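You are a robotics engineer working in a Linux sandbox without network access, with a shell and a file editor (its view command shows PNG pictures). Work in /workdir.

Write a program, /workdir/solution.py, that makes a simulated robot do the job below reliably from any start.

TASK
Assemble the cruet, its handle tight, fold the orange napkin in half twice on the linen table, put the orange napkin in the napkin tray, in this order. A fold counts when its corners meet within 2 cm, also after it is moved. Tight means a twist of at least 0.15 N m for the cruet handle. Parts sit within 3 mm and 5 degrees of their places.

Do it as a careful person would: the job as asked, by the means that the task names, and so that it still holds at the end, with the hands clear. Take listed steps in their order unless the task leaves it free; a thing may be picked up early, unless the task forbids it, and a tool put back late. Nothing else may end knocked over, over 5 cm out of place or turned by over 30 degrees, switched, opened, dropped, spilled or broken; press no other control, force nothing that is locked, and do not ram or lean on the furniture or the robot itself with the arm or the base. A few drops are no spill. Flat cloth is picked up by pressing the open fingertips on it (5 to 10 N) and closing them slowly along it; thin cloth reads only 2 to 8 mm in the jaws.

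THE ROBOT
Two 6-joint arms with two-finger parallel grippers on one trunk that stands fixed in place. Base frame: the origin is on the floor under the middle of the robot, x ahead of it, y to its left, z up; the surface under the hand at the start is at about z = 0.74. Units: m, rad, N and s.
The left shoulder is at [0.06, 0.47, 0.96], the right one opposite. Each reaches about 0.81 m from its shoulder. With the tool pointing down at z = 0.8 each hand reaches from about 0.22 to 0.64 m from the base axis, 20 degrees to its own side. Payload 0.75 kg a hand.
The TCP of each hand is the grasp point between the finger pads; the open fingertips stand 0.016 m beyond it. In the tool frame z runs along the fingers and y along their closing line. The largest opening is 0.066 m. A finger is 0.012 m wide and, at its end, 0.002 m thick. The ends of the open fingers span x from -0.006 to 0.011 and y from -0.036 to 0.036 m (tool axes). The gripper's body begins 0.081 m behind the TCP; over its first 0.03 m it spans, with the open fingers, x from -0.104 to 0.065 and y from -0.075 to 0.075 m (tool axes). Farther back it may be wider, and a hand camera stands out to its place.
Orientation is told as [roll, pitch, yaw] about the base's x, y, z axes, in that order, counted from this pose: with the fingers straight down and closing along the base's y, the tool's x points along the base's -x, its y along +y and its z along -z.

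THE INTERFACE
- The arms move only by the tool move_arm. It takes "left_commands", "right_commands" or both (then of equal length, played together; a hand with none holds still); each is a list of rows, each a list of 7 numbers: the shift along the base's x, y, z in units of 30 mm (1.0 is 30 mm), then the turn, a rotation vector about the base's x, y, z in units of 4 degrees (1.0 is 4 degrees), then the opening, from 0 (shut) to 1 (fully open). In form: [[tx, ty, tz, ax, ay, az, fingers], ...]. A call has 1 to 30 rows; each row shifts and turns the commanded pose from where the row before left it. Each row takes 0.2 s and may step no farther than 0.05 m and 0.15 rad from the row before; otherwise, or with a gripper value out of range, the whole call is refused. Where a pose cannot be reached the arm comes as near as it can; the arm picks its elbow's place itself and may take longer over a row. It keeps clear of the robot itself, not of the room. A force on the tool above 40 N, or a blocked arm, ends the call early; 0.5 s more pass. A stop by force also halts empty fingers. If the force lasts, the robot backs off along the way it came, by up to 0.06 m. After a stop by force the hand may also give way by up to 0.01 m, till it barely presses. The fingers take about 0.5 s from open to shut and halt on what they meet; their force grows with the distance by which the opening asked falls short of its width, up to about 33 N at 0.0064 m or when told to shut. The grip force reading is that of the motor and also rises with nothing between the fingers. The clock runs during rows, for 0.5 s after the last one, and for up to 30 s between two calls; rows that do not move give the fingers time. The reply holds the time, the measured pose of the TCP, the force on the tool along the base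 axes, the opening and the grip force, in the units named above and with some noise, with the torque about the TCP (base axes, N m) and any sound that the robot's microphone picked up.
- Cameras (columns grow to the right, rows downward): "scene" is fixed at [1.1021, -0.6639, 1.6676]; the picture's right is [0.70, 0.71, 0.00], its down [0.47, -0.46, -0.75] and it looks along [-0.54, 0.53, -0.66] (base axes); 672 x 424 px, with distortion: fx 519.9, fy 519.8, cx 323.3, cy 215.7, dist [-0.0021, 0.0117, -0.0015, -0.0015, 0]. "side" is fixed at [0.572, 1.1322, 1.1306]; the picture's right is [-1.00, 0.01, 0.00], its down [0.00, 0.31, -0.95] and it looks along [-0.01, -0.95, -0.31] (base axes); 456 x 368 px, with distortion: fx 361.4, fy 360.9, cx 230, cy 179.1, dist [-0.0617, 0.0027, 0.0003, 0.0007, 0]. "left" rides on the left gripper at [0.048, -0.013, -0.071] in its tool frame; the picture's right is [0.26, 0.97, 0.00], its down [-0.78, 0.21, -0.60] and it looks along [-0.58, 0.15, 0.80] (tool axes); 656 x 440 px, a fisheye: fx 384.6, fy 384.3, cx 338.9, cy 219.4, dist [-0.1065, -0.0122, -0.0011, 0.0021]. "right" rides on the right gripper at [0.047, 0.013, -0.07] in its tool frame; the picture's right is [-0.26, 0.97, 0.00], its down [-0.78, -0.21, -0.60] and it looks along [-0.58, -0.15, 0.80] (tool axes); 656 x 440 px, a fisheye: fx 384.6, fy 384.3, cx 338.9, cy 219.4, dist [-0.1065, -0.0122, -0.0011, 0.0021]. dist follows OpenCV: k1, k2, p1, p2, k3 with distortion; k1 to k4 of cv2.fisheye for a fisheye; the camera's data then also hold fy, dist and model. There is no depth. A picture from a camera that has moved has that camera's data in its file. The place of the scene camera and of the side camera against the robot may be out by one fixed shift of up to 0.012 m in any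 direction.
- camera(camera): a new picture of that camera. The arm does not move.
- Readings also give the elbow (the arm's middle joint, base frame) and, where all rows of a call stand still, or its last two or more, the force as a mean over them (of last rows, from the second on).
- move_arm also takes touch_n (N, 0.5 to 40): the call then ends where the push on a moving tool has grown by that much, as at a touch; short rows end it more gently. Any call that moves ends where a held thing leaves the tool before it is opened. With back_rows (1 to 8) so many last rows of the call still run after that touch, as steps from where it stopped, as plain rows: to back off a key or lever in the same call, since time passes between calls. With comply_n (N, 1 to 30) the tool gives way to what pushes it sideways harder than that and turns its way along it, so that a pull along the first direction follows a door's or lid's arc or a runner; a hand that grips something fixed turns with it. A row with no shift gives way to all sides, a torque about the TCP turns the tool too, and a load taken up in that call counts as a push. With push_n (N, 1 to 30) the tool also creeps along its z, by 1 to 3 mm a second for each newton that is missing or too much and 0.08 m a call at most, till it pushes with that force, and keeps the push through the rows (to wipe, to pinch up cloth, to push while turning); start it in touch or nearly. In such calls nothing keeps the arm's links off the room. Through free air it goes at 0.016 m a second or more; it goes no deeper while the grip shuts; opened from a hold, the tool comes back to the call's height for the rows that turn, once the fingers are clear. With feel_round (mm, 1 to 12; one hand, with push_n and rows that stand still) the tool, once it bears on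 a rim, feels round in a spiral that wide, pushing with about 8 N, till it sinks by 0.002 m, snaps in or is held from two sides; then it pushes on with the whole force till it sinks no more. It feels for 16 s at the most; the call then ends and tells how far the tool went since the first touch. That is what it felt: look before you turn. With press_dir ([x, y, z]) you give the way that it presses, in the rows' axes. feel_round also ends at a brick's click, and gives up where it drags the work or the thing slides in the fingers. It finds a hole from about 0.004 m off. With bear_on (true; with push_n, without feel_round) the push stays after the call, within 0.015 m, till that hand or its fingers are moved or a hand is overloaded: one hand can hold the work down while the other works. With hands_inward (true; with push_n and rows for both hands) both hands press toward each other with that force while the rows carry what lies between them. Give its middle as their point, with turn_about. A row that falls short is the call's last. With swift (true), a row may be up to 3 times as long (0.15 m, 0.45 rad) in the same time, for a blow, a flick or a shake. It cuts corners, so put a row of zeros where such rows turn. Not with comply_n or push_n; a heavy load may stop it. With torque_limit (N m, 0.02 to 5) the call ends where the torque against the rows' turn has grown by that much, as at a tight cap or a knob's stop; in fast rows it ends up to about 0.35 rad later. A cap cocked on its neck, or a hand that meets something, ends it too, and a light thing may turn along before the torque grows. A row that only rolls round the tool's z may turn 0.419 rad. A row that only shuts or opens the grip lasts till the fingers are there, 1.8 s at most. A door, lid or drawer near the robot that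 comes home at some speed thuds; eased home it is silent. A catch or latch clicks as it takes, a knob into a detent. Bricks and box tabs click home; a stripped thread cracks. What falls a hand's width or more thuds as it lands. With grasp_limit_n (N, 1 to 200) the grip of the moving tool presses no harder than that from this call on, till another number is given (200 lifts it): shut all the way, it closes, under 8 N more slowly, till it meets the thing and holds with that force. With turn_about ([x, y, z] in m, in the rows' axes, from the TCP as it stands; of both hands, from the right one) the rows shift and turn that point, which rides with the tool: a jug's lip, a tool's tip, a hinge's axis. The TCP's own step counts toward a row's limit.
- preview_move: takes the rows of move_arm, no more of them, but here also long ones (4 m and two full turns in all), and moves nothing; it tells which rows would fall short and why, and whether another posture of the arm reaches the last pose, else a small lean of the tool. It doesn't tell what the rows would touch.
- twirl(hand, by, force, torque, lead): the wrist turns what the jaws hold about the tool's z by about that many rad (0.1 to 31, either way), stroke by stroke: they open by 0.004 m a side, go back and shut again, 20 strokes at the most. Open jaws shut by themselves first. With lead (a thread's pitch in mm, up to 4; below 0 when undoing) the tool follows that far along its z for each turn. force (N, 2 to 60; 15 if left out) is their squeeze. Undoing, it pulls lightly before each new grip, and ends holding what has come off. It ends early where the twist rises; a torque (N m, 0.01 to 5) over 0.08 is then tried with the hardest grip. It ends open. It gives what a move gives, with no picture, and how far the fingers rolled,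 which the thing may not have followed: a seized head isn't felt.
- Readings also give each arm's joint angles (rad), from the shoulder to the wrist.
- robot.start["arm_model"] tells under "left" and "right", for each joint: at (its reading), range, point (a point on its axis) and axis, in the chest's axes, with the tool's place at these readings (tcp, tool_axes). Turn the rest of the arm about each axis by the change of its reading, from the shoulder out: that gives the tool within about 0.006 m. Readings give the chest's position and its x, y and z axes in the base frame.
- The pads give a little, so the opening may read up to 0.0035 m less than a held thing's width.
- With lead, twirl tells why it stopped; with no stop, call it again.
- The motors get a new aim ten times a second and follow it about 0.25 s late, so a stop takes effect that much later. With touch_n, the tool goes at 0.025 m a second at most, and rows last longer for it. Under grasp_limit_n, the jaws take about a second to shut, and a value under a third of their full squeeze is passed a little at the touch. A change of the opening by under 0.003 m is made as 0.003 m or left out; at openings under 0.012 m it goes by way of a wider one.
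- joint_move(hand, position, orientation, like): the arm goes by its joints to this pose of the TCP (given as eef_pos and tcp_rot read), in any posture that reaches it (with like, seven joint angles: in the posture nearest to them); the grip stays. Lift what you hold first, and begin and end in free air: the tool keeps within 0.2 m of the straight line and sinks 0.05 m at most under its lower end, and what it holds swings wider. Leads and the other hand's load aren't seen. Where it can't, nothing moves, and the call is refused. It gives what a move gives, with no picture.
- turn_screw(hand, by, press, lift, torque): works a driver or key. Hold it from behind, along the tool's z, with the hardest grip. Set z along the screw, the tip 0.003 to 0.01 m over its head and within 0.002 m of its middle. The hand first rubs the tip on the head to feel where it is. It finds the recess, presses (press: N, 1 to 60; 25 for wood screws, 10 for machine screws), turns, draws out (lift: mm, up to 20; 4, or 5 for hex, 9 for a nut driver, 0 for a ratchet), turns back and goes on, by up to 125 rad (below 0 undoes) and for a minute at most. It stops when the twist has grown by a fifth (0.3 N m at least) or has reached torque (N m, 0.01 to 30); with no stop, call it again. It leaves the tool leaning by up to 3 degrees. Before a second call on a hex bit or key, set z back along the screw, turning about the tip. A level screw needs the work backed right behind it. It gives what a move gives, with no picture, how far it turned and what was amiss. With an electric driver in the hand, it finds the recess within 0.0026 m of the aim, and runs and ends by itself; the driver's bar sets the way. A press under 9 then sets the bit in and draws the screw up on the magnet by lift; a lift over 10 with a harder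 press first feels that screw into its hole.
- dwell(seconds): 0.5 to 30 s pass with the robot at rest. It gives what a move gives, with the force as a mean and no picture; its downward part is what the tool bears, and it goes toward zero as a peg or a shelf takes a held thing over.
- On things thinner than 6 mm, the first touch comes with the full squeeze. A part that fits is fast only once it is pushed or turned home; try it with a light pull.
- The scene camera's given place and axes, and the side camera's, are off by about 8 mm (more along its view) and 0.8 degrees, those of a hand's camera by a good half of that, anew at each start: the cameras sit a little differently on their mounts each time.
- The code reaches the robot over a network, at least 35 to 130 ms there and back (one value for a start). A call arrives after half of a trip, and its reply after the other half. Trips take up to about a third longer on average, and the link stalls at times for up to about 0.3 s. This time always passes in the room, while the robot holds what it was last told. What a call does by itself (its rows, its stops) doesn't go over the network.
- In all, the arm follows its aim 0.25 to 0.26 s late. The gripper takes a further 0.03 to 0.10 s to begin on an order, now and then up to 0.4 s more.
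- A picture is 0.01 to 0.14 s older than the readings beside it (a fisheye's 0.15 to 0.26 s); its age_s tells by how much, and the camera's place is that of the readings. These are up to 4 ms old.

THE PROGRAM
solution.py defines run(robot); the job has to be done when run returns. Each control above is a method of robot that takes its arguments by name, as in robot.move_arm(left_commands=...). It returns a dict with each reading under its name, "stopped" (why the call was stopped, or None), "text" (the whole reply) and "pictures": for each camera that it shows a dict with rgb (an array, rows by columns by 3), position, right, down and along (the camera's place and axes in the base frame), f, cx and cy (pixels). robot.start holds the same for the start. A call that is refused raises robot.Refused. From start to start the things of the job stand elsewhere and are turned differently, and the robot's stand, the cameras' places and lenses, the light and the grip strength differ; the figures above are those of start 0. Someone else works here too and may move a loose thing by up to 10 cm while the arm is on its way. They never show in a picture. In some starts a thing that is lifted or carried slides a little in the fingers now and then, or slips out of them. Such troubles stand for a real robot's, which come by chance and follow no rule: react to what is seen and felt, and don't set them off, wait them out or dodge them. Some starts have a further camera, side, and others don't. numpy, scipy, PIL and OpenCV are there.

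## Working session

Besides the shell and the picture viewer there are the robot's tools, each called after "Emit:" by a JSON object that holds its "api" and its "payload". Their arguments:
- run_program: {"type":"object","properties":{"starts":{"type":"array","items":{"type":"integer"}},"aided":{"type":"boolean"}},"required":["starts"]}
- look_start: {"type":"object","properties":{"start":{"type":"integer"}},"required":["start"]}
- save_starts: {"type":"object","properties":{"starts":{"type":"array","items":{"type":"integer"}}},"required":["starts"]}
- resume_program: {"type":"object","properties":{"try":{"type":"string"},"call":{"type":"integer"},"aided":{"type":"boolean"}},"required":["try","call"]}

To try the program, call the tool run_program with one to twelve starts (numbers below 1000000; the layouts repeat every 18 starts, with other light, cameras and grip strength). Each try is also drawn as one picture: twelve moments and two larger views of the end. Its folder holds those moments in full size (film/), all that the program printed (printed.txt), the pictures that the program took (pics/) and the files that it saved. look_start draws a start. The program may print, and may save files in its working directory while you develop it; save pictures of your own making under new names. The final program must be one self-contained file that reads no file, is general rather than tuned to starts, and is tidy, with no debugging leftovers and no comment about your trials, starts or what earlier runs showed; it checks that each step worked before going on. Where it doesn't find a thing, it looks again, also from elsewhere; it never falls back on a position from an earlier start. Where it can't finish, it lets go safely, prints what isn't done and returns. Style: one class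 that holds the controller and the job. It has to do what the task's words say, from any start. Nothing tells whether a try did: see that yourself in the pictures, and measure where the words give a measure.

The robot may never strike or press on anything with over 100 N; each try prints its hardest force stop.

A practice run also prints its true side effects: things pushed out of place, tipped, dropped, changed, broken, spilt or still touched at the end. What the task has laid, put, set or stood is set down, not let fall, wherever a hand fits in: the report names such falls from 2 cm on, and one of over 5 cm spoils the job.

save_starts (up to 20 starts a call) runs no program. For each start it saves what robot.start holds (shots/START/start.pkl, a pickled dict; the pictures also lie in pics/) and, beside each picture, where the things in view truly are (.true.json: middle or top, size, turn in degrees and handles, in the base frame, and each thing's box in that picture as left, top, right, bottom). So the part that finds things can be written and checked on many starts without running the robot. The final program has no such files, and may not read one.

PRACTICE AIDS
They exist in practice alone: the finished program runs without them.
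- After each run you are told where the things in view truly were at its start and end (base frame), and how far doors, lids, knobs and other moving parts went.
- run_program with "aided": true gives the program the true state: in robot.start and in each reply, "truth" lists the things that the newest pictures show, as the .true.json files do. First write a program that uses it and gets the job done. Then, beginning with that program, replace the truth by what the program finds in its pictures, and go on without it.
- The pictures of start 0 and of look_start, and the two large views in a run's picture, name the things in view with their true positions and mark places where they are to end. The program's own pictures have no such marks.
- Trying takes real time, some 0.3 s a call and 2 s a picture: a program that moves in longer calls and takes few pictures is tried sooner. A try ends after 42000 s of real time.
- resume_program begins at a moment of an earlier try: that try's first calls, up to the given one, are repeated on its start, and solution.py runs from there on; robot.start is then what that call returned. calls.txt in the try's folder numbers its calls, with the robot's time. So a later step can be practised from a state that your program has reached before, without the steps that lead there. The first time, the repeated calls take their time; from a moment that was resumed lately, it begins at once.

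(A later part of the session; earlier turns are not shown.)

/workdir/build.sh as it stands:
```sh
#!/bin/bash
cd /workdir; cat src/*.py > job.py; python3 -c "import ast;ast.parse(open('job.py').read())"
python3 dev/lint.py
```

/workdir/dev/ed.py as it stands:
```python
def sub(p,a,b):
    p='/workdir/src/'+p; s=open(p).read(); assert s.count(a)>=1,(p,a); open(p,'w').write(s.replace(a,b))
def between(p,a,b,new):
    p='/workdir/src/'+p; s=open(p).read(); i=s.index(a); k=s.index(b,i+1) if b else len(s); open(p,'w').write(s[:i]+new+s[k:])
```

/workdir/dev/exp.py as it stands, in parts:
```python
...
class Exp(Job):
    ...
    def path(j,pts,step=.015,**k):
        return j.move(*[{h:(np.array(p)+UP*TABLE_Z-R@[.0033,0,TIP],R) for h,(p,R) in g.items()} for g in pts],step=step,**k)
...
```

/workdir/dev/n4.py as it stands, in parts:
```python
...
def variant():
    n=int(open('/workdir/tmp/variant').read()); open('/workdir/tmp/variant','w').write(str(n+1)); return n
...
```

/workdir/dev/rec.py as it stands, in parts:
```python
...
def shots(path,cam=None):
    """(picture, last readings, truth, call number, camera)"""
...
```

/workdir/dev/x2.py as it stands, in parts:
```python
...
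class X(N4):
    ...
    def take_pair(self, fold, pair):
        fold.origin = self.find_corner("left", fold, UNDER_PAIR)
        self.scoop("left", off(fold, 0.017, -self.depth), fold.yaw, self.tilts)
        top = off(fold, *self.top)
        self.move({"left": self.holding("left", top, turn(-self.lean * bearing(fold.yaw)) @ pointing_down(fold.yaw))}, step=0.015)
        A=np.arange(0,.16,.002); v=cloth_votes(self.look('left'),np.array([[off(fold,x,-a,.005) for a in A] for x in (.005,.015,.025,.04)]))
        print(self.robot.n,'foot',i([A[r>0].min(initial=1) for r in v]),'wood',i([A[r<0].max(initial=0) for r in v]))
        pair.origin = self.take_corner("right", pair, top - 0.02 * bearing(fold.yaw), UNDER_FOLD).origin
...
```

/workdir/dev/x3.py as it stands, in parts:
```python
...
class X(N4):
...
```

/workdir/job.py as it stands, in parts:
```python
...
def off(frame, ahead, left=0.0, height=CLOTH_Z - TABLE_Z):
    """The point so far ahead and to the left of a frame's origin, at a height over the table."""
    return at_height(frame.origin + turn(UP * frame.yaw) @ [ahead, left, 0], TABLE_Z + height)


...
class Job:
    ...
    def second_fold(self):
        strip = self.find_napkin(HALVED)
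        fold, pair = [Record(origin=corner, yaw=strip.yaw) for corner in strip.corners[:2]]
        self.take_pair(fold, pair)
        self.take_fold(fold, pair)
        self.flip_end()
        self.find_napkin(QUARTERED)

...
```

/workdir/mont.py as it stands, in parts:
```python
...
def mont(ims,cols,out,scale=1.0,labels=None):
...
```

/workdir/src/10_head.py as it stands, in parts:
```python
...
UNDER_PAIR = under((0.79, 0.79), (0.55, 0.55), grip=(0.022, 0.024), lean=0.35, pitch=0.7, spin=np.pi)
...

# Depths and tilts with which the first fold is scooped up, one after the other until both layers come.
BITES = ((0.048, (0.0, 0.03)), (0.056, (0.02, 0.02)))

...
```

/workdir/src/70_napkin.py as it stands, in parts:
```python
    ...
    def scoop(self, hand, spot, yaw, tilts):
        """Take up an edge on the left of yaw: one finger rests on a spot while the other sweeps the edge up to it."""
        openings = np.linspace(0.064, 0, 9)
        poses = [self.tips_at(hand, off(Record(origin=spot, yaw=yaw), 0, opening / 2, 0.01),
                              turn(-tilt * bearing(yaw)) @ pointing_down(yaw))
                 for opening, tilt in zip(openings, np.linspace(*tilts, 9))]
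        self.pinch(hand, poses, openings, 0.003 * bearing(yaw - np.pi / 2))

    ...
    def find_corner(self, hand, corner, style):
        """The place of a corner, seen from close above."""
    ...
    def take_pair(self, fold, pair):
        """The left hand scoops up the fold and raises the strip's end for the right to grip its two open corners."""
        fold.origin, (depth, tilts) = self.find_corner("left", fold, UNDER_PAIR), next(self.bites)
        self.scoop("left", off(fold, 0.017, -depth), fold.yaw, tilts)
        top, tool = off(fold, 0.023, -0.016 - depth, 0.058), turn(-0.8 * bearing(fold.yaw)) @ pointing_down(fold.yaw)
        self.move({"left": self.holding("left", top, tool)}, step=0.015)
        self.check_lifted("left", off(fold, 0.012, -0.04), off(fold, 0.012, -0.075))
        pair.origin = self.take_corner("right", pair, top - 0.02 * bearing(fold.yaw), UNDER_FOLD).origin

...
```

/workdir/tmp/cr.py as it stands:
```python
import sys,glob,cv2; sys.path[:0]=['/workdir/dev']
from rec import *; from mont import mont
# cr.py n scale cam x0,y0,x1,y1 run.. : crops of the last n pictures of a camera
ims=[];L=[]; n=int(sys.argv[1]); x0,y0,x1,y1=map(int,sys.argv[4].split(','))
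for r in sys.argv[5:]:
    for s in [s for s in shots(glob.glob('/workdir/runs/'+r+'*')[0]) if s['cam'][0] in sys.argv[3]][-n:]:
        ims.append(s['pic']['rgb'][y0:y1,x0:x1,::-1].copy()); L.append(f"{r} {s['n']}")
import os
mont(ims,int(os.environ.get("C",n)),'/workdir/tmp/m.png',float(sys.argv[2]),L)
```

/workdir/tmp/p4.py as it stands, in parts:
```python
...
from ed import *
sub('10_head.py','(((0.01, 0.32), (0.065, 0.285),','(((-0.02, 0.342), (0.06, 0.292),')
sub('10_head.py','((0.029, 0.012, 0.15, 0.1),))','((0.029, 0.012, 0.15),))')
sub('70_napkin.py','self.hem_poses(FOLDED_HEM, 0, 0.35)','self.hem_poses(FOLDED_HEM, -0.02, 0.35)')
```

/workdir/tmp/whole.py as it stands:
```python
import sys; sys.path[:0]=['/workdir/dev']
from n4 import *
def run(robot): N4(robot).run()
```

View /workdir/tmp/m.png

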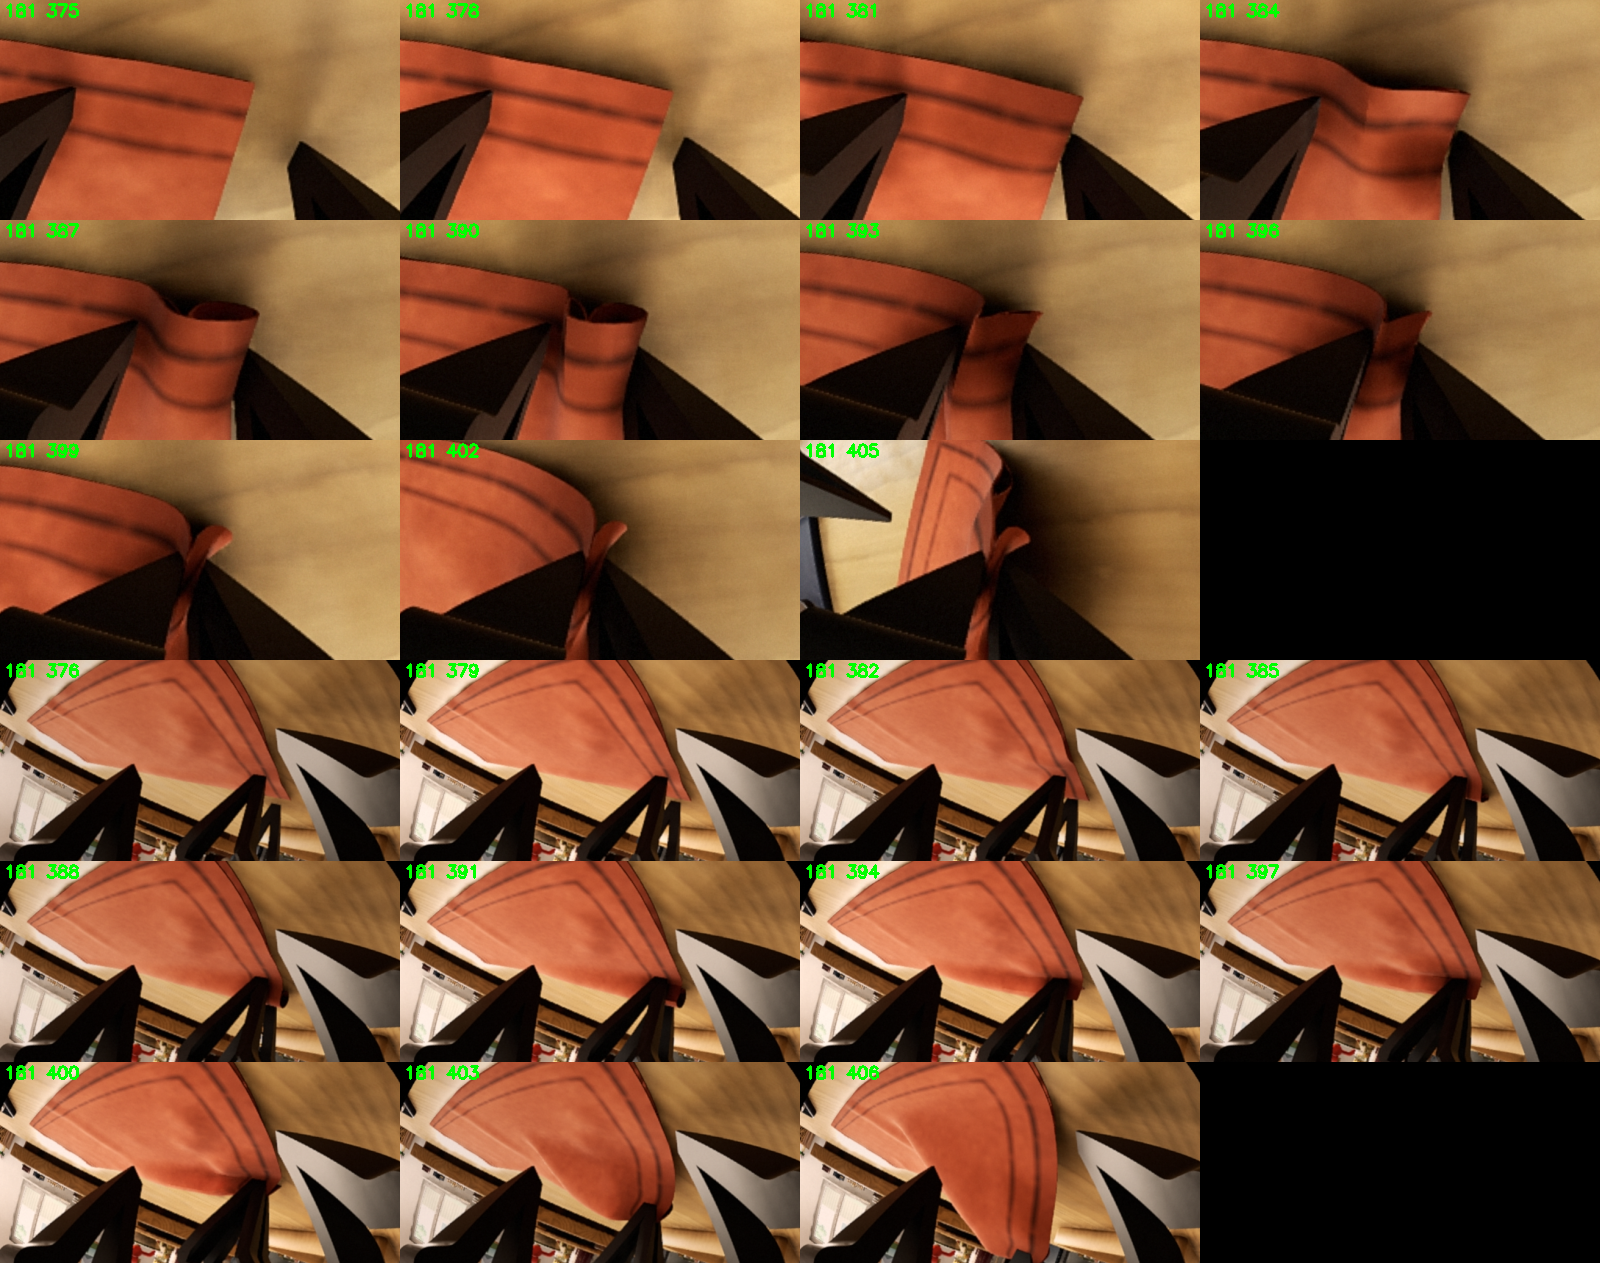

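```bash
cd /workdir
grep -v "^\[" runs/166*/out.txt | cut -c1-110 | head -24; rm -f tmp/m.png; C=5 python3 tmp/cr.py 15 .55 l 40,0,616,330 166
```

```text
dz -10
321 (10, -1, 0.35) w[502,399] [24,-25,7] [1,-177,2] [-2,-176,1]
323 (16, 7, 0.6) w[500,399] [20,-38,19] [1,-177,2] [-2,-176,1]
325 (30, 2, 0.85) w[498,399] [25,-47,21] [1,-177,2] [-2,-176,1]
dz -9
335 (10, -1, 0.8) w[500,399] [22,-28,19] [1,-177,2] [-2,-176,1]
337 (16, 7, 0.8) w[500,399] [22,-34,28] [1,-177,2] [-2,-176,1]
339 (30, 2, 0.85) w[500,399] [23,-47,22] [1,-177,2] [-2,-176,1]
dz -10
351 (12, -1, 0.12) w[503,399] [24,-30,1] [1,-177,2] [-2,-176,1]
353 (20, 8, 0.3) w[500,399] [21,-47,16] [1,-177,1] [-2,-176,1]
355 (30, 2, 0.85) w[500,399] [22,-47,20] [1,-177,2] [-2,-176,1]
```

View /workdir/tmp/m.png

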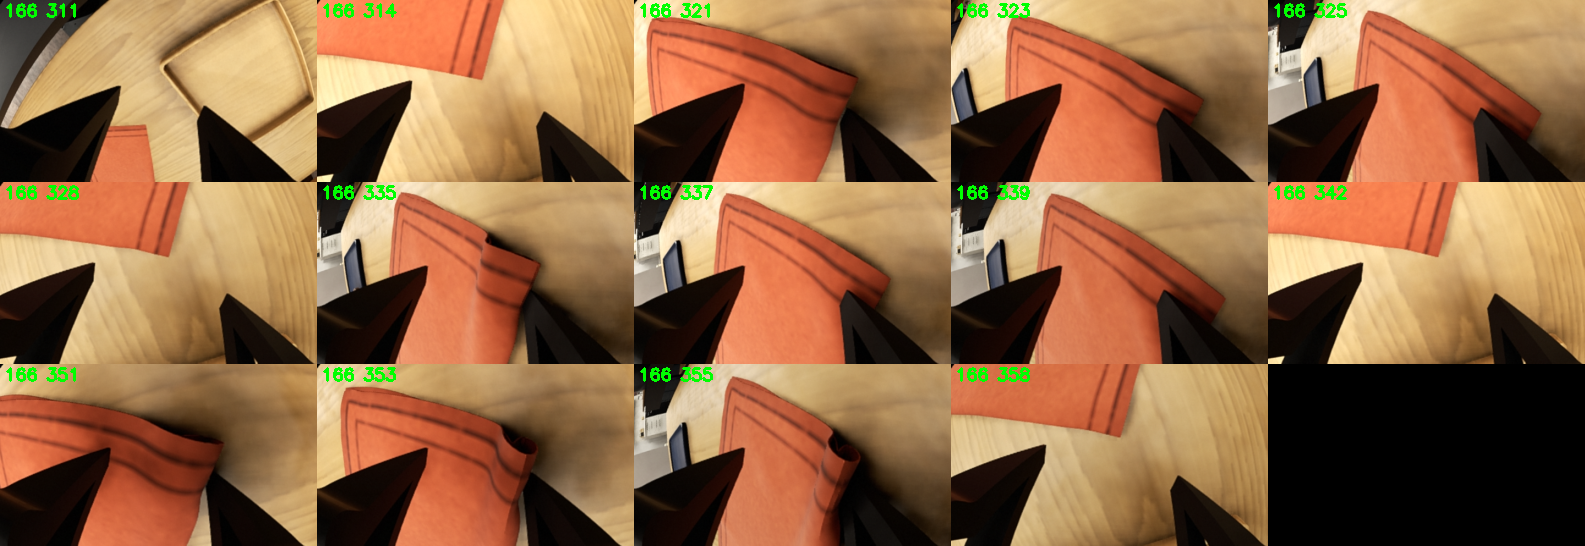

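```bash
cd /workdir
sed -i 's/if j.width(.left.)<.0065: break/if j.width("left")<j.jam: break/; s/^    tries=/    jam=1; tries=/' dev/x3.py
cat > solution.py <<'E'
import sys; sys.path[:0]=['/workdir/dev']
from x3 import *
def run(robot):
    j=X(robot,('178_start30','178_start27','154_start28','154_start20')[variant()%4]+'/fold1'); j.stage=1; j.tries=((.034,(.01,.05)),); j.second_fold()
E
echo 0 > tmp/variant
cat > tmp/x3.sh <<'E'
cd /workdir; for r in "$@"; do echo "== $r"; grep "##\|shut\|\*\*\|FAIL" runs/$r*/out.txt | sed 's/ z \[.*gap/ gap/;s/## //' | cut -c1-110; done
E
chmod +x tmp/x3.sh
```

```text
(no output)
```

Emit:
{"api": "resume_program", "payload": {"try": "178_start30", "call": 359, "aided": true}}

```text
start 30: the program ran to its end; ended at 651 s after 59 calls; force stops 0; side effects: dinner napkin is still touched; picture: runs/182_start30/film.png
truly, at the start (base frame, m): salt pot middle [0.355, -0.272, 0.775], turned -90.0 degrees; pepper pot middle [0.355, -0.342, 0.775], turned -90.0 degrees; oregano pot middle [0.433, -0.45, 0.775], turned -90.0 degrees; mustard pot middle [0.352, -0.418, 0.775], turned -90.0 degrees; cruet column middle [0.5, -0.45, 0.771], turned -90.0 degrees; cruet handle middle [0.55, -0.42, 0.764], turned -90.0 degrees; orange napkin middle [0.491, -0.001, 0.741], its own corners [[0.323, 0.186, 0.741], [0.307, -0.169, 0.741], [0.658, -0.184, 0.741], [0.674, 0.162, 0.741]], 98% lying open; linen table top [0.545, -0.02, 0.74], turned -90.0 degrees; napkin tray top [0.445, 0.32, 0.745], turned -90.0 degrees; cruet tray middle [0.445, -0.36, 0.746], turned -90.0 degrees; cruet stand middle [0.489, -0.324, 0.783], turned -90.0 degrees
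truly, at the end (base frame, m): salt pot middle [0.525, -0.355, 0.787], turned -151.0 degrees; pepper pot middle [0.525, -0.289, 0.787], turned -123.0 degrees; oregano pot middle [0.459, -0.289, 0.787], turned -105.0 degrees; mustard pot middle [0.459, -0.355, 0.787], turned -66.0 degrees; cruet column middle [0.492, -0.322, 0.783], turned -102.0 degrees; cruet handle middle [0.492, -0.322, 0.831], turned -50.0 degrees; orange napkin middle [0.428, -0.055, 0.765], its own corners [[0.289, -0.079, 0.863], [0.559, -0.191, 0.742], [0.559, -0.192, 0.741], [0.289, -0.079, 0.86]], 43% lying open; linen table top [0.545, -0.02, 0.74], turned -90.0 degrees; napkin tray top [0.445, 0.32, 0.745], turned -90.0 degrees; napkin tray middle [0.445, 0.32, 0.755], turned -90.0 degrees; cruet stand middle [0.492, -0.322, 0.783], turned -90.0 degrees; cruet tray middle [0.446, -0.359, 0.746], turned -90.0 degrees
```

Emit:
{"api": "resume_program", "payload": {"try": "178_start27", "call": 301, "aided": true}}

```text
start 27: the program ran to its end; ended at 564 s after 56 calls; force stops 0; side effects: dinner napkin is still touched; picture: runs/183_start27/film.png
truly, at the start (base frame, m): salt pot middle [0.355, -0.272, 0.775], turned -90.0 degrees; pepper pot middle [0.355, -0.342, 0.775], turned -90.0 degrees; oregano pot middle [0.433, -0.45, 0.775], turned -90.0 degrees; mustard pot middle [0.352, -0.418, 0.775], turned -90.0 degrees; cruet column middle [0.5, -0.45, 0.771], turned -90.0 degrees; cruet handle middle [0.55, -0.42, 0.764], turned -90.0 degrees; orange napkin middle [0.502, -0.036, 0.741], its own corners [[0.314, 0.132, 0.741], [0.338, -0.223, 0.741], [0.688, -0.199, 0.741], [0.666, 0.147, 0.741]], 97% lying open; linen table top [0.545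, -0.02, 0.74], turned -90.0 degrees; napkin tray top [0.445, 0.32, 0.745], turned -90.0 degrees; cruet tray middle [0.445, -0.36, 0.746], turned -90.0 degrees; cruet stand middle [0.489, -0.324, 0.783], turned -90.0 degrees
truly, at the end (base frame, m): salt pot middle [0.518, -0.363, 0.787], turned -154.0 degrees; pepper pot middle [0.523, -0.298, 0.787], turned -115.0 degrees; oregano pot middle [0.457, -0.292, 0.787], turned -109.0 degrees; mustard pot middle [0.451, -0.358, 0.787], turned -69.0 degrees; cruet column middle [0.487, -0.328, 0.783], turned -101.0 degrees; cruet handle middle [0.487, -0.328, 0.831], turned -55.0 degrees; orange napkin middle [0.428, -0.048, 0.766], its own corners [[0.289, -0.075, 0.867], [0.557, -0.182, 0.741], [0.567, -0.178, 0.741], [0.288, -0.08, 0.855]], 43% lying open; linen table top [0.545, -0.02, 0.74], turned -90.0 degrees; napkin tray top [0.445, 0.32, 0.745], turned -90.0 degrees; napkin tray middle [0.445, 0.32, 0.755], turned -90.0 degrees; cruet stand middle [0.487, -0.328, 0.783], turned -95.0 degrees; cruet tray middle [0.446, -0.36, 0.746], turned -90.0 degrees
```

```bash
cd /workdir && tmp/x3.sh 182 183; cat > tmp/x3.py <<'E'
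import sys,glob,cv2,re; sys.path[:0]=['/workdir/dev']
from rec import *; from mont import mont
ims=[];L=[]
for r in sys.argv[1:]:
    d=glob.glob('/workdir/runs/'+r+'*')[0]; T=open(d+'/out.txt').read(); S=[s for s in shots(d) if s['cam']=='left']
    N=[int(x) for p in (r'\[(\d+)\] ## scooped',r'(\d+) ## foot',r'\[(\d+)\] ## gripped') for x in re.findall(p,T)[-1:]]+[int(x) for x in re.findall(r'\[(\d+)\] fit',T)[-1:]+re.findall(r'\[(\d+)\] margin',T)[-1:]+re.findall(r'(\d+) ## span',T)]
    for n in (N+[9999]*6)[:6]:
        s=[s for s in S if s['n']<=n][-1]; ims.append(s['pic']['rgb'][:340,90:590,::-1].copy()); L.append(f"{r} {s['n']}")
mont(ims,6,'/workdir/tmp/m.png',.54,L)
E
rm -f tmp/m.png; python3 tmp/x3.py 182 183
```

```text
== 182
[366] before 0-3[4,-6] 1-2[1,0] gap 7 top 5
[376] shut w[36,402] l 
[380] scooped 0-3[2,-3] 1-2[1,0] gap 4 top 16
382 foot [116,104,86,86]
[383] tent 0-3[2,-1] 1-2[1,0] gap 2 top 69
[392] shut w[36,20] r 0[-6,-3,-30] 3[-3,-3,-26]
[396] gripped 0-3[-3,-1] 1-2[1,2] gap 4 top 69
[409] shut w[22,20] l 
418 span 133 r 0[-8,-3,-30] 3[-7,-2,-27]
== 183
[308] before 0-3[-5,-3] 1-2[-7,-6] gap 9 top 14
[317] shut w[44,403] l 
[321] scooped 0-3[-5,-1] 1-2[-7,-6] gap 9 top 16
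323 foot [110,102,92,94]
[324] tent 0-3[-5,-1] 1-2[-8,-7] gap 10 top 66
  ** [331] out of reach, approached as far as the arm can: row 7 (row 7: the arm would meet the robot's body; 
[332] shut w[41,19] r 0[-4,3,-38] 3[6,4,-29]
[336] gripped 0-3[-11,0] 1-2[-7,-6] gap 13 top 66
[351] shut w[19,19] l 
357 span 118 r 0[-2,0,-37] 3[8,2,-29]
```

View /workdir/tmp/m.png

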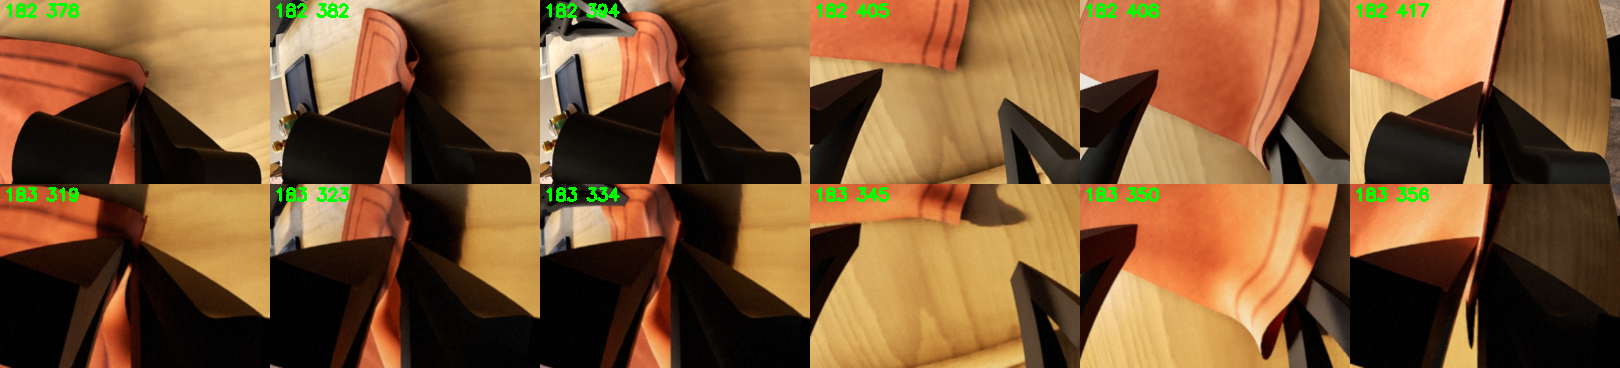

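Emit:
{"api": "resume_program", "payload": {"try": "154_start28", "call": 306, "aided": true}}

```text
start 28: the program ran to its end; ended at 597 s after 56 calls; force stops 0; side effects: dinner napkin is still touched; picture: runs/184_start28/film.png
truly, at the start (base frame, m): salt pot middle [0.355, -0.272, 0.775], turned -90.0 degrees; pepper pot middle [0.355, -0.342, 0.775], turned -90.0 degrees; oregano pot middle [0.433, -0.45, 0.775], turned -90.0 degrees; mustard pot middle [0.352, -0.418, 0.775], turned -90.0 degrees; cruet column middle [0.5, -0.45, 0.771], turned -90.0 degrees; cruet handle middle [0.55, -0.42, 0.764], turned -90.0 degrees; orange napkin middle [0.39, -0.033, 0.741], its own corners [[0.222, 0.154, 0.741], [0.206, -0.201, 0.741], [0.557, -0.216, 0.741], [0.573, 0.13, 0.741]], 98% lying open; linen table top [0.545, -0.02, 0.74], turned -90.0 degrees; napkin tray top [0.445, 0.32, 0.745], turned -90.0 degrees; cruet tray middle [0.445, -0.36, 0.746], turned -90.0 degrees; cruet stand middle [0.489, -0.324, 0.783], turned -90.0 degrees; napkin tray middle [0.445, 0.32, 0.755], turned -90.0 degrees
truly, at the end (base frame, m): salt pot middle [0.523, -0.352, 0.787], turned -149.0 degrees; pepper pot middle [0.522, -0.286, 0.787], turned -110.0 degrees; oregano pot middle [0.456, -0.287, 0.787], turned -104.0 degrees; mustard pot middle [0.458, -0.353, 0.787], turned -65.0 degrees; cruet column middle [0.49, -0.32, 0.783], turned -97.0 degrees; cruet handle middle [0.49, -0.32, 0.831], turned -55.0 degrees; orange napkin middle [0.426, -0.055, 0.765], its own corners [[0.289, -0.082, 0.864], [0.559, -0.186, 0.742], [0.558, -0.191, 0.741], [0.286, -0.08, 0.863]], 43% lying open; linen table top [0.545, -0.02, 0.74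], turned -90.0 degrees; napkin tray top [0.445, 0.32, 0.745], turned -90.0 degrees; napkin tray middle [0.445, 0.32, 0.755], turned -90.0 degrees; cruet stand middle [0.49, -0.32, 0.783], turned -89.0 degrees; cruet tray middle [0.447, -0.359, 0.746], turned -90.0 degrees
```

Emit:
{"api": "resume_program", "payload": {"try": "154_start20", "call": 316, "aided": true}}

```text
start 20: the program ran to its end; ended at 609 s after 59 calls; force stops 0; side effects: dinner napkin is still touched; picture: runs/185_start20/film.png
truly, at the start (base frame, m): salt pot middle [0.355, -0.272, 0.775], turned -90.0 degrees; pepper pot middle [0.355, -0.342, 0.775], turned -90.0 degrees; oregano pot middle [0.433, -0.45, 0.775], turned -90.0 degrees; mustard pot middle [0.352, -0.418, 0.775], turned -90.0 degrees; cruet column middle [0.5, -0.45, 0.771], turned -90.0 degrees; cruet handle middle [0.55, -0.42, 0.764], turned -90.0 degrees; orange napkin middle [0.46, -0.042, 0.741], its own corners [[0.285, 0.139, 0.741], [0.283, -0.217, 0.741], [0.634, -0.219, 0.741], [0.637, 0.128, 0.741]], 97% lying open; linen table top [0.545, -0.02, 0.74], turned -90.0 degrees; napkin tray top [0.445, 0.32, 0.745], turned -90.0 degrees
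truly, at the end (base frame, m): salt pot middle [0.523, -0.359, 0.787], turned -147.0 degrees; pepper pot middle [0.522, -0.294, 0.787], turned -111.0 degrees; oregano pot middle [0.457, -0.294, 0.787], turned -106.0 degrees; mustard pot middle [0.456, -0.361, 0.787], turned -66.0 degrees; cruet column middle [0.489, -0.327, 0.783], turned -92.0 degrees; cruet handle middle [0.489, -0.327, 0.831], turned -58.0 degrees; orange napkin middle [0.422, -0.054, 0.767], its own corners [[0.287, -0.077, 0.865], [0.557, -0.183, 0.742], [0.562, -0.184, 0.741], [0.282, -0.091, 0.863]], 42% lying open; linen table top [0.545, -0.02, 0.74], turned -90.0 degrees; napkin tray top [0.445, 0.32, 0.745], turned -90.0 degrees; napkin tray middle [0.445, 0.32, 0.755], turned -90.0 degrees; cruet stand middle [0.489, -0.327, 0.783], turned -90.0 degrees; cruet tray middle [0.445, -0.36, 0.746], turned -90.0 degrees
```

```bash
cd /workdir; tmp/x3.sh 184 185; rm -f tmp/m.png; python3 tmp/x3.py 184 185
```

```text
== 184
[313] before 0-3[3,-1] 1-2[0,5] gap 5 top 10
[324] shut w[66,399] l 
[328] scooped 0-3[2,1] 1-2[1,5] gap 5 top 18
330 foot [122,112,104,90]
[331] tent 0-3[2,0] 1-2[1,5] gap 5 top 70
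[338] shut w[36,20] r 0[1,5,-37] 3[2,6,-37]
[342] gripped 0-3[-1,1] 1-2[0,5] gap 5 top 69
[355] shut w[22,20] l 
362 span 116 r 0[7,-1,-37] 3[6,3,-36]
== 185
[323] before 0-3[7,-7] 1-2[3,2] gap 10 top 8
[333] shut w[96,396] l 
[337] scooped 0-3[-3,11] 1-2[-2,1] gap 11 top 22
339 foot [116,102,84,80]
[340] tent 0-3[-5,13] 1-2[-2,1] gap 14 top 71
[347] shut w[20,20] r 0[-10,4,-32] 3[4,5,-36]
[351] gripped 0-3[-10,10] 1-2[-2,1] gap 15 top 71
[366] shut w[20,20] l 
375 span 135 r 0[-9,1,-30] 3[6,3,-35]
```

View /workdir/tmp/m.png

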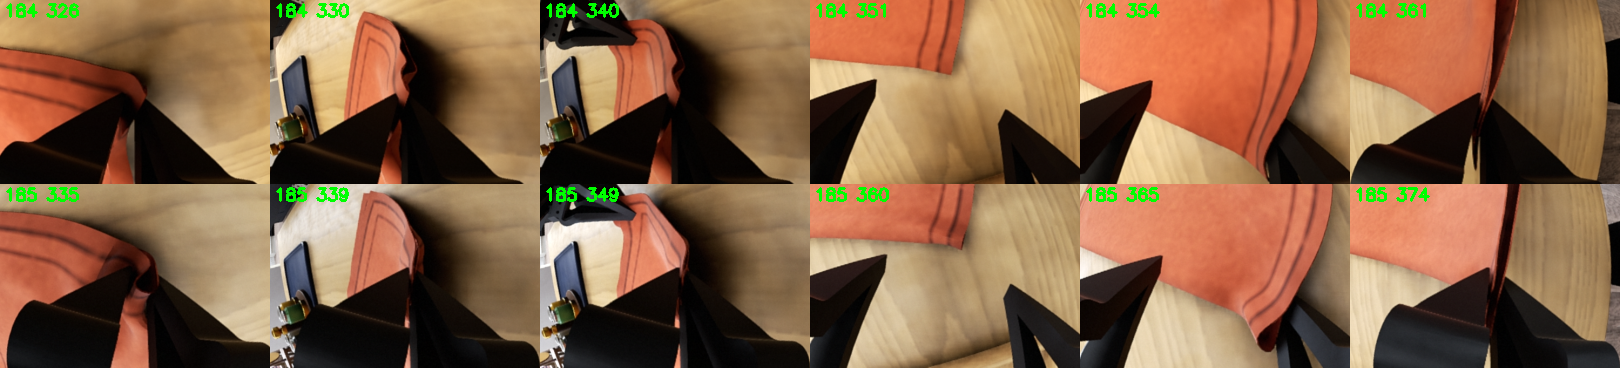

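```bash
cd /workdir
python3 - <<'E'
import sys; sys.path[:0]=['dev']
from ed import *
sub('10_head.py','''# Depths and tilts with which the first fold is scooped up, one after the other until both layers come.
BITES = ((0.048, (0.0, 0.03)), (0.056, (0.02, 0.02)))''','''# Tilts of the open and the shut hand with which the first fold is scooped up, in turn until both layers come.
BITES = ((0.01, 0.05), (0.035, 0.08), (-0.015, 0.025))''')
sub('70_napkin.py','''        fold.origin, (depth, tilts) = self.find_corner("left", fold, UNDER_PAIR), next(self.bites)
        self.scoop("left", off(fold, 0.017, -depth), fold.yaw, tilts)
        top, tool = off(fold, 0.023, -0.016 - depth, 0.058),''','''        fold.origin = self.find_corner("left", fold, UNDER_PAIR)
        self.scoop("left", off(fold, 0.017, -0.034), fold.yaw, next(self.bites))
        top, tool = off(fold, 0.023, -0.05, 0.058),''')
E
./build.sh; cp tmp/whole.py solution.py
```

```text
(no output)
```

Emit:
{"api": "run_program", "payload": {"starts": [31,32,33,35,36,37,38,39], "aided": true}}

```text
start 31: the program ran to its end; ended at 696 s after 435 calls; force stops 0; side effects: none; picture: runs/186_start31/film.png
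truly, at the start (base frame, m): salt pot middle [0.355, -0.272, 0.775], turned -90.0 degrees; pepper pot middle [0.355, -0.342, 0.775], turned -90.0 degrees; oregano pot middle [0.433, -0.45, 0.775], turned -90.0 degrees; mustard pot middle [0.352, -0.418, 0.775], turned -90.0 degrees; cruet column middle [0.5, -0.45, 0.771], turned -90.0 degrees; cruet handle middle [0.55, -0.42, 0.764], turned -90.0 degrees; orange napkin middle [0.399, -0.019, 0.741], its own corners [[0.197, 0.131, 0.741], [0.252, -0.22, 0.741], [0.599, -0.165, 0.741], [0.546, 0.177, 0.741]], 98% lying open; linen table top [0.545, -0.02, 0.74], turned -90.0 degrees; napkin tray top [0.445, 0.32, 0.745], turned -90.0 degrees; cruet tray middle [0.445, -0.36, 0.746], turned -90.0 degrees; cruet stand middle [0.489, -0.324, 0.783], turned -90.0 degrees
truly, at the end (base frame, m): salt pot middle [0.519, -0.357, 0.787], turned -150.0 degrees; pepper pot middle [0.52, -0.291, 0.787], turned -110.0 degrees; oregano pot middle [0.454, -0.29, 0.787], turned -106.0 degrees; mustard pot middle [0.453, -0.356, 0.787], turned -66.0 degrees; cruet column middle [0.486, -0.323, 0.783], turned -97.0 degrees; cruet handle middle [0.486, -0.324, 0.831], turned -56.0 degrees; orange napkin middle [0.446, 0.35, 0.75], its own corners [[0.535, 0.281, 0.75], [0.536, 0.267, 0.747], [0.538, 0.267, 0.746], [0.524, 0.274, 0.749]], 24% lying open; linen table top [0.545, -0.02, 0.74], turned -90.0 degrees; napkin tray top [0.445, 0.32, 0.745], turned -90.0 degrees; napkin tray middle [0.445, 0.32, 0.755], turned -90.0 degrees; cruet tray middle [0.445, -0.359, 0.746], turned -90.0 degrees; cruet stand middle [0.486, -0.324, 0.783], turned -91.0 degrees

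start 32: the program ran to its end; ended at 697 s after 453 calls; force stops 0; side effects: none; picture: runs/186_start32/film.png
truly, at the start (base frame, m): salt pot middle [0.355, -0.272, 0.775], turned -90.0 degrees; pepper pot middle [0.355, -0.342, 0.775], turned -90.0 degrees; oregano pot middle [0.433, -0.45, 0.775], turned -90.0 degrees; mustard pot middle [0.352, -0.418, 0.775], turned -90.0 degrees; cruet column middle [0.5, -0.45, 0.771], turned -90.0 degrees; cruet handle middle [0.55, -0.42, 0.764], turned -90.0 degrees; orange napkin middle [0.408, -0.038, 0.741], its own corners [[0.241, 0.151, 0.741], [0.223, -0.205, 0.741], [0.573, -0.222, 0.741], [0.592, 0.124, 0.741]], 98% lying open; linen table top [0.545, -0.02, 0.74], turned -90.0 degrees; napkin tray top [0.445, 0.32, 0.745], turned -90.0 degrees; napkin tray middle [0.445, 0.32, 0.755], turned -90.0 degrees; cruet tray middle [0.445, -0.36, 0.746], turned -90.0 degrees; cruet stand middle [0.489, -0.324, 0.783], turned -90.0 degrees
truly, at the end (base frame, m): salt pot middle [0.518, -0.358, 0.787], turned -149.0 degrees; pepper pot middle [0.521, -0.292, 0.787], turned -113.0 degrees; oregano pot middle [0.454, -0.289, 0.787], turned -108.0 degrees; mustard pot middle [0.452, -0.355, 0.787], turned -65.0 degrees; cruet column middle [0.486, -0.324, 0.783], turned -100.0 degrees; cruet handle middle [0.486, -0.323, 0.831], turned -55.0 degrees; orange napkin middle [0.439, 0.322, 0.748], its own corners [[0.516, 0.24, 0.75], [0.52, 0.232, 0.747], [0.522, 0.231, 0.746], [0.512, 0.237, 0.75]], 26% lying open; linen table top [0.545, -0.02, 0.74], turned -90.0 degrees; napkin tray top [0.445, 0.32, 0.745], turned -90.0 degrees; napkin tray middle [0.445, 0.32, 0.755], turned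 -90.0 degrees; cruet tray middle [0.446, -0.359, 0.746], turned -90.0 degrees; cruet stand middle [0.486, -0.323, 0.783], turned -93.0 degrees

start 33: the program ran to its end; ended at 464 s after 268 calls; force stops 0; side effects: none; picture: runs/186_start33/film.png
truly, at the start (base frame, m): salt pot middle [0.355, -0.272, 0.775], turned -90.0 degrees; pepper pot middle [0.355, -0.342, 0.775], turned -90.0 degrees; oregano pot middle [0.433, -0.45, 0.775], turned -90.0 degrees; mustard pot middle [0.352, -0.418, 0.775], turned -90.0 degrees; cruet column middle [0.5, -0.45, 0.771], turned -90.0 degrees; cruet handle middle [0.55, -0.42, 0.764], turned -90.0 degrees; orange napkin middle [0.427, -0.006, 0.741], its own corners [[0.242, 0.166, 0.741], [0.259, -0.19, 0.741], [0.61, -0.173, 0.741], [0.594, 0.173, 0.741]], 98% lying open; linen table top [0.545, -0.02, 0.74], turned -90.0 degrees; napkin tray top [0.445, 0.32, 0.745], turned -90.0 degrees; cruet tray middle [0.445, -0.36, 0.746], turned -90.0 degrees; cruet stand middle [0.489, -0.324, 0.783], turned -90.0 degrees; napkin tray middle [0.445, 0.32, 0.755], turned -90.0 degrees
truly, at the end (base frame, m): salt pot middle [0.51, -0.369, 0.787], turned -169.0 degrees; pepper pot middle [0.53, -0.307, 0.787], turned -134.0 degrees; oregano pot middle [0.469, -0.285, 0.787], turned -123.0 degrees; mustard pot middle [0.447, -0.348, 0.787], turned -84.0 degrees; cruet column middle [0.489, -0.327, 0.783], turned -160.0 degrees; cruet handle middle [0.489, -0.327, 0.831], turned -79.0 degrees; orange napkin middle [0.427, -0.006, 0.741], its own corners [[0.242, 0.166, 0.741], [0.259, -0.19, 0.741], [0.61, -0.173, 0.741], [0.594, 0.173, 0.741]], 98% lying open; linen table top [0.545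, -0.02, 0.74], turned -90.0 degrees; napkin tray top [0.445, 0.32, 0.745], turned -90.0 degrees; napkin tray middle [0.445, 0.32, 0.755], turned -90.0 degrees; cruet tray middle [0.446, -0.36, 0.746], turned -90.0 degrees; cruet stand middle [0.489, -0.327, 0.783], turned -109.0 degrees

start 35: the program ran to its end; ended at 670 s after 442 calls; force stops 0; side effects: none; picture: runs/186_start35/film.png
truly, at the start (base frame, m): salt pot middle [0.355, -0.272, 0.775], turned -90.0 degrees; pepper pot middle [0.355, -0.342, 0.775], turned -90.0 degrees; oregano pot middle [0.433, -0.45, 0.775], turned -90.0 degrees; mustard pot middle [0.352, -0.418, 0.775], turned -90.0 degrees; cruet column middle [0.5, -0.45, 0.771], turned -90.0 degrees; cruet handle middle [0.55, -0.42, 0.764], turned -90.0 degrees; orange napkin middle [0.454, -0.043, 0.741], its own corners [[0.283, 0.142, 0.741], [0.273, -0.214, 0.741], [0.623, -0.223, 0.741], [0.635, 0.123, 0.741]], 98% lying open; linen table top [0.545, -0.02, 0.74], turned -90.0 degrees; napkin tray top [0.445, 0.32, 0.745], turned -90.0 degrees; cruet tray middle [0.445, -0.36, 0.746], turned -90.0 degrees; cruet stand middle [0.489, -0.324, 0.783], turned -90.0 degrees; napkin tray middle [0.445, 0.32, 0.755], turned -90.0 degrees
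truly, at the end (base frame, m): salt pot middle [0.521, -0.354, 0.787], turned -151.0 degrees; pepper pot middle [0.522, -0.288, 0.787], turned -111.0 degrees; oregano pot middle [0.456, -0.287, 0.787], turned -105.0 degrees; mustard pot middle [0.455, -0.353, 0.787], turned -66.0 degrees; cruet column middle [0.489, -0.321, 0.783], turned -96.0 degrees; cruet handle middle [0.489, -0.321, 0.831], turned -48.0 degrees; orange napkin middle [0.446, 0.319, 0.747], its own corners [[0.531, 0.235, 0.749], [0.529, 0.235, 0.747], [0.53, 0.233, 0.746], [0.524, 0.232, 0.749]], 26% lying open; linen table top [0.545, -0.02, 0.74], turned -90.0 degrees; napkin tray top [0.442, 0.319, 0.745], turned -91.0 degrees; napkin tray middle [0.442, 0.319, 0.755], turned -91.0 degrees; cruet tray middle [0.446, -0.359, 0.746], turned -90.0 degrees; cruet stand middle [0.489, -0.321, 0.783], turned -91.0 degrees

start 36: the program ran to its end; ended at 730 s after 455 calls; force stops 0; side effects: none; picture: runs/186_start36/film.png
truly, at the start (base frame, m): salt pot middle [0.355, -0.272, 0.775], turned -90.0 degrees; pepper pot middle [0.355, -0.342, 0.775], turned -90.0 degrees; oregano pot middle [0.433, -0.45, 0.775], turned -90.0 degrees; mustard pot middle [0.352, -0.418, 0.775], turned -90.0 degrees; cruet column middle [0.5, -0.45, 0.771], turned -90.0 degrees; cruet handle middle [0.55, -0.42, 0.764], turned -90.0 degrees; orange napkin middle [0.452, 0.001, 0.741], its own corners [[0.273, 0.179, 0.741], [0.278, -0.177, 0.741], [0.629, -0.172, 0.741], [0.625, 0.175, 0.741]], 98% lying open; linen table top [0.545, -0.02, 0.74], turned -90.0 degrees; napkin tray top [0.445, 0.32, 0.745], turned -90.0 degrees; cruet tray middle [0.445, -0.36, 0.746],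 turned -90.0 degrees; cruet stand middle [0.489, -0.324, 0.783], turned -90.0 degrees; napkin tray middle [0.445, 0.32, 0.755], turned -90.0 degrees
truly, at the end (base frame, m): salt pot middle [0.524, -0.354, 0.787], turned -151.0 degrees; pepper pot middle [0.527, -0.288, 0.787], turned -111.0 degrees; oregano pot middle [0.461, -0.285, 0.787], turned -112.0 degrees; mustard pot middle [0.459, -0.351, 0.787], turned -66.0 degrees; cruet column middle [0.493, -0.32, 0.783], turned -100.0 degrees; cruet handle middle [0.493, -0.319, 0.831], turned -60.0 degrees; orange napkin middle [0.449, 0.346, 0.749], its own corners [[0.535, 0.259, 0.747], [0.536, 0.273, 0.747], [0.541, 0.273, 0.746], [0.525, 0.255, 0.746]], 25% lying open; linen table top [0.545, -0.02, 0.74], turned -90.0 degrees; napkin tray top [0.445, 0.32, 0.745], turned -90.0 degrees; napkin tray middle [0.445, 0.32, 0.755], turned -90.0 degrees; cruet tray middle [0.446, -0.358, 0.746], turned -90.0 degrees; cruet stand middle [0.493, -0.319, 0.783], turned -93.0 degrees

start 37: the program ran to its end; ended at 682 s after 429 calls; force stops 0; side effects: none; picture: runs/186_start37/film.png
truly, at the start (base frame, m): salt pot middle [0.355, -0.272, 0.775], turned -90.0 degrees; pepper pot middle [0.355, -0.342, 0.775], turned -90.0 degrees; oregano pot middle [0.433, -0.45, 0.775], turned -90.0 degrees; mustard pot middle [0.352, -0.418, 0.775], turned -90.0 degrees; cruet column middle [0.5, -0.45, 0.771], turned -90.0 degrees; cruet handle middle [0.55, -0.42, 0.764], turned -90.0 degrees; orange napkin middle [0.421, -0.033, 0.741], its own corners [[0.259, 0.16, 0.741], [0.232, -0.195, 0.741], [0.582, -0.221, 0.741], [0.609, 0.125, 0.741]], 98% lying open; linen table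 top [0.545, -0.02, 0.74], turned -90.0 degrees; napkin tray top [0.445, 0.32, 0.745], turned -90.0 degrees; cruet tray middle [0.445, -0.36, 0.746], turned -90.0 degrees; cruet stand middle [0.489, -0.324, 0.783], turned -90.0 degrees; napkin tray middle [0.445, 0.32, 0.755], turned -90.0 degrees
truly, at the end (base frame, m): salt pot middle [0.526, -0.354, 0.787], turned -150.0 degrees; pepper pot middle [0.526, -0.288, 0.787], turned -119.0 degrees; oregano pot middle [0.461, -0.287, 0.787], turned -136.0 degrees; mustard pot middle [0.46, -0.353, 0.787], turned -66.0 degrees; cruet column middle [0.493, -0.32, 0.783], turned -99.0 degrees; cruet handle middle [0.493, -0.321, 0.831], turned -66.0 degrees; orange napkin middle [0.441, 0.318, 0.748], its own corners [[0.532, 0.249, 0.749], [0.532, 0.234, 0.747], [0.533, 0.232, 0.746], [0.522, 0.244, 0.749]], 26% lying open; linen table top [0.545, -0.02, 0.74], turned -90.0 degrees; napkin tray top [0.445, 0.32, 0.745], turned -90.0 degrees; napkin tray middle [0.445, 0.32, 0.755], turned -90.0 degrees; cruet tray middle [0.447, -0.359, 0.746], turned -90.0 degrees; cruet stand middle [0.493, -0.321, 0.783], turned -91.0 degrees

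start 38: the program ran to its end; ended at 682 s after 434 calls; force stops 0; side effects: none; picture: runs/186_start38/film.png
truly, at the start (base frame, m): salt pot middle [0.355, -0.272, 0.775], turned -90.0 degrees; pepper pot middle [0.355, -0.342, 0.775], turned -90.0 degrees; oregano pot middle [0.433, -0.45, 0.775], turned -90.0 degrees; mustard pot middle [0.352, -0.418, 0.775], turned -90.0 degrees; cruet column middle [0.5, -0.45, 0.771], turned -90.0 degrees; cruet handle middle [0.55, -0.42, 0.764], turned -90.0 degrees; orange napkin middle [0.46, -0.042, 0.741], its own corners [[0.285, 0.139, 0.741], [0.283, -0.217, 0.741], [0.634, -0.218, 0.741], [0.637, 0.128, 0.741]], 97% lying open; linen table top [0.545, -0.02, 0.74], turned -90.0 degrees; napkin tray top [0.445, 0.32, 0.745], turned -90.0 degrees; cruet tray middle [0.445, -0.36, 0.746], turned -90.0 degrees; cruet stand middle [0.489, -0.324, 0.783], turned -90.0 degrees; napkin tray middle [0.445, 0.32, 0.755], turned -90.0 degrees
truly, at the end (base frame, m): salt pot middle [0.525, -0.362, 0.787], turned -153.0 degrees; pepper pot middle [0.529, -0.296, 0.787], turned -114.0 degrees; oregano pot middle [0.463, -0.291, 0.787], turned -109.0 degrees; mustard pot middle [0.459, -0.357, 0.787], turned -67.0 degrees; cruet column middle [0.493, -0.326, 0.783], turned -98.0 degrees; cruet handle middle [0.493, -0.326, 0.831], turned -66.0 degrees; orange napkin middle [0.441, 0.325, 0.748], its own corners [[0.533, 0.25, 0.749], [0.528, 0.242, 0.747], [0.53, 0.241, 0.746], [0.524, 0.248, 0.749]], 25% lying open; linen table top [0.545, -0.02, 0.74], turned -90.0 degrees; napkin tray top [0.445, 0.32, 0.745], turned -90.0 degrees; napkin tray middle [0.445, 0.32, 0.755], turned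 -90.0 degrees; cruet tray middle [0.447, -0.36, 0.746], turned -90.0 degrees; cruet stand middle [0.493, -0.326, 0.783], turned -94.0 degrees

start 39: the program ran to its end; ended at 675 s after 431 calls; force stops 0; side effects: none; picture: runs/186_start39/film.png
truly, at the start (base frame, m): salt pot middle [0.355, -0.272, 0.775], turned -90.0 degrees; pepper pot middle [0.355, -0.342, 0.775], turned -90.0 degrees; oregano pot middle [0.433, -0.45, 0.775], turned -90.0 degrees; mustard pot middle [0.352, -0.418, 0.775], turned -90.0 degrees; cruet column middle [0.5, -0.45, 0.771], turned -90.0 degrees; cruet handle middle [0.55, -0.42, 0.764], turned -90.0 degrees; orange napkin middle [0.42, -0.032, 0.741], its own corners [[0.253, 0.156, 0.741], [0.235, -0.2, 0.741], [0.586, -0.216, 0.741], [0.603, 0.131, 0.741]], 98% lying open; linen table top [0.545, -0.02, 0.74], turned -90.0 degrees; napkin tray top [0.445, 0.32, 0.745], turned -90.0 degrees; cruet tray middle [0.445, -0.36, 0.746], turned -90.0 degrees; cruet stand middle [0.489, -0.324, 0.783], turned -90.0 degrees; napkin tray middle [0.445, 0.32, 0.755], turned -90.0 degrees
truly, at the end (base frame, m): salt pot middle [0.524, -0.362, 0.787], turned -150.0 degrees; pepper pot middle [0.524, -0.294, 0.787], turned -110.0 degrees; oregano pot middle [0.458, -0.294, 0.787], turned -104.0 degrees; mustard pot middle [0.456, -0.361, 0.787], turned -65.0 degrees; cruet column middle [0.49, -0.328, 0.783], turned -99.0 degrees; cruet handle middle [0.49, -0.328, 0.831], turned -62.0 degrees; orange napkin middle [0.448, 0.329, 0.748], its own corners [[0.53, 0.239, 0.748], [0.531, 0.248, 0.747], [0.533, 0.247, 0.746], [0.519, 0.234, 0.747]], 26% lying open; linen table top [0.545, -0.02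, 0.74], turned -90.0 degrees; napkin tray top [0.445, 0.32, 0.745], turned -90.0 degrees; napkin tray middle [0.445, 0.32, 0.755], turned -90.0 degrees; cruet tray middle [0.446, -0.361, 0.746], turned -90.0 degrees; cruet stand middle [0.49, -0.328, 0.783], turned -91.0 degrees
```

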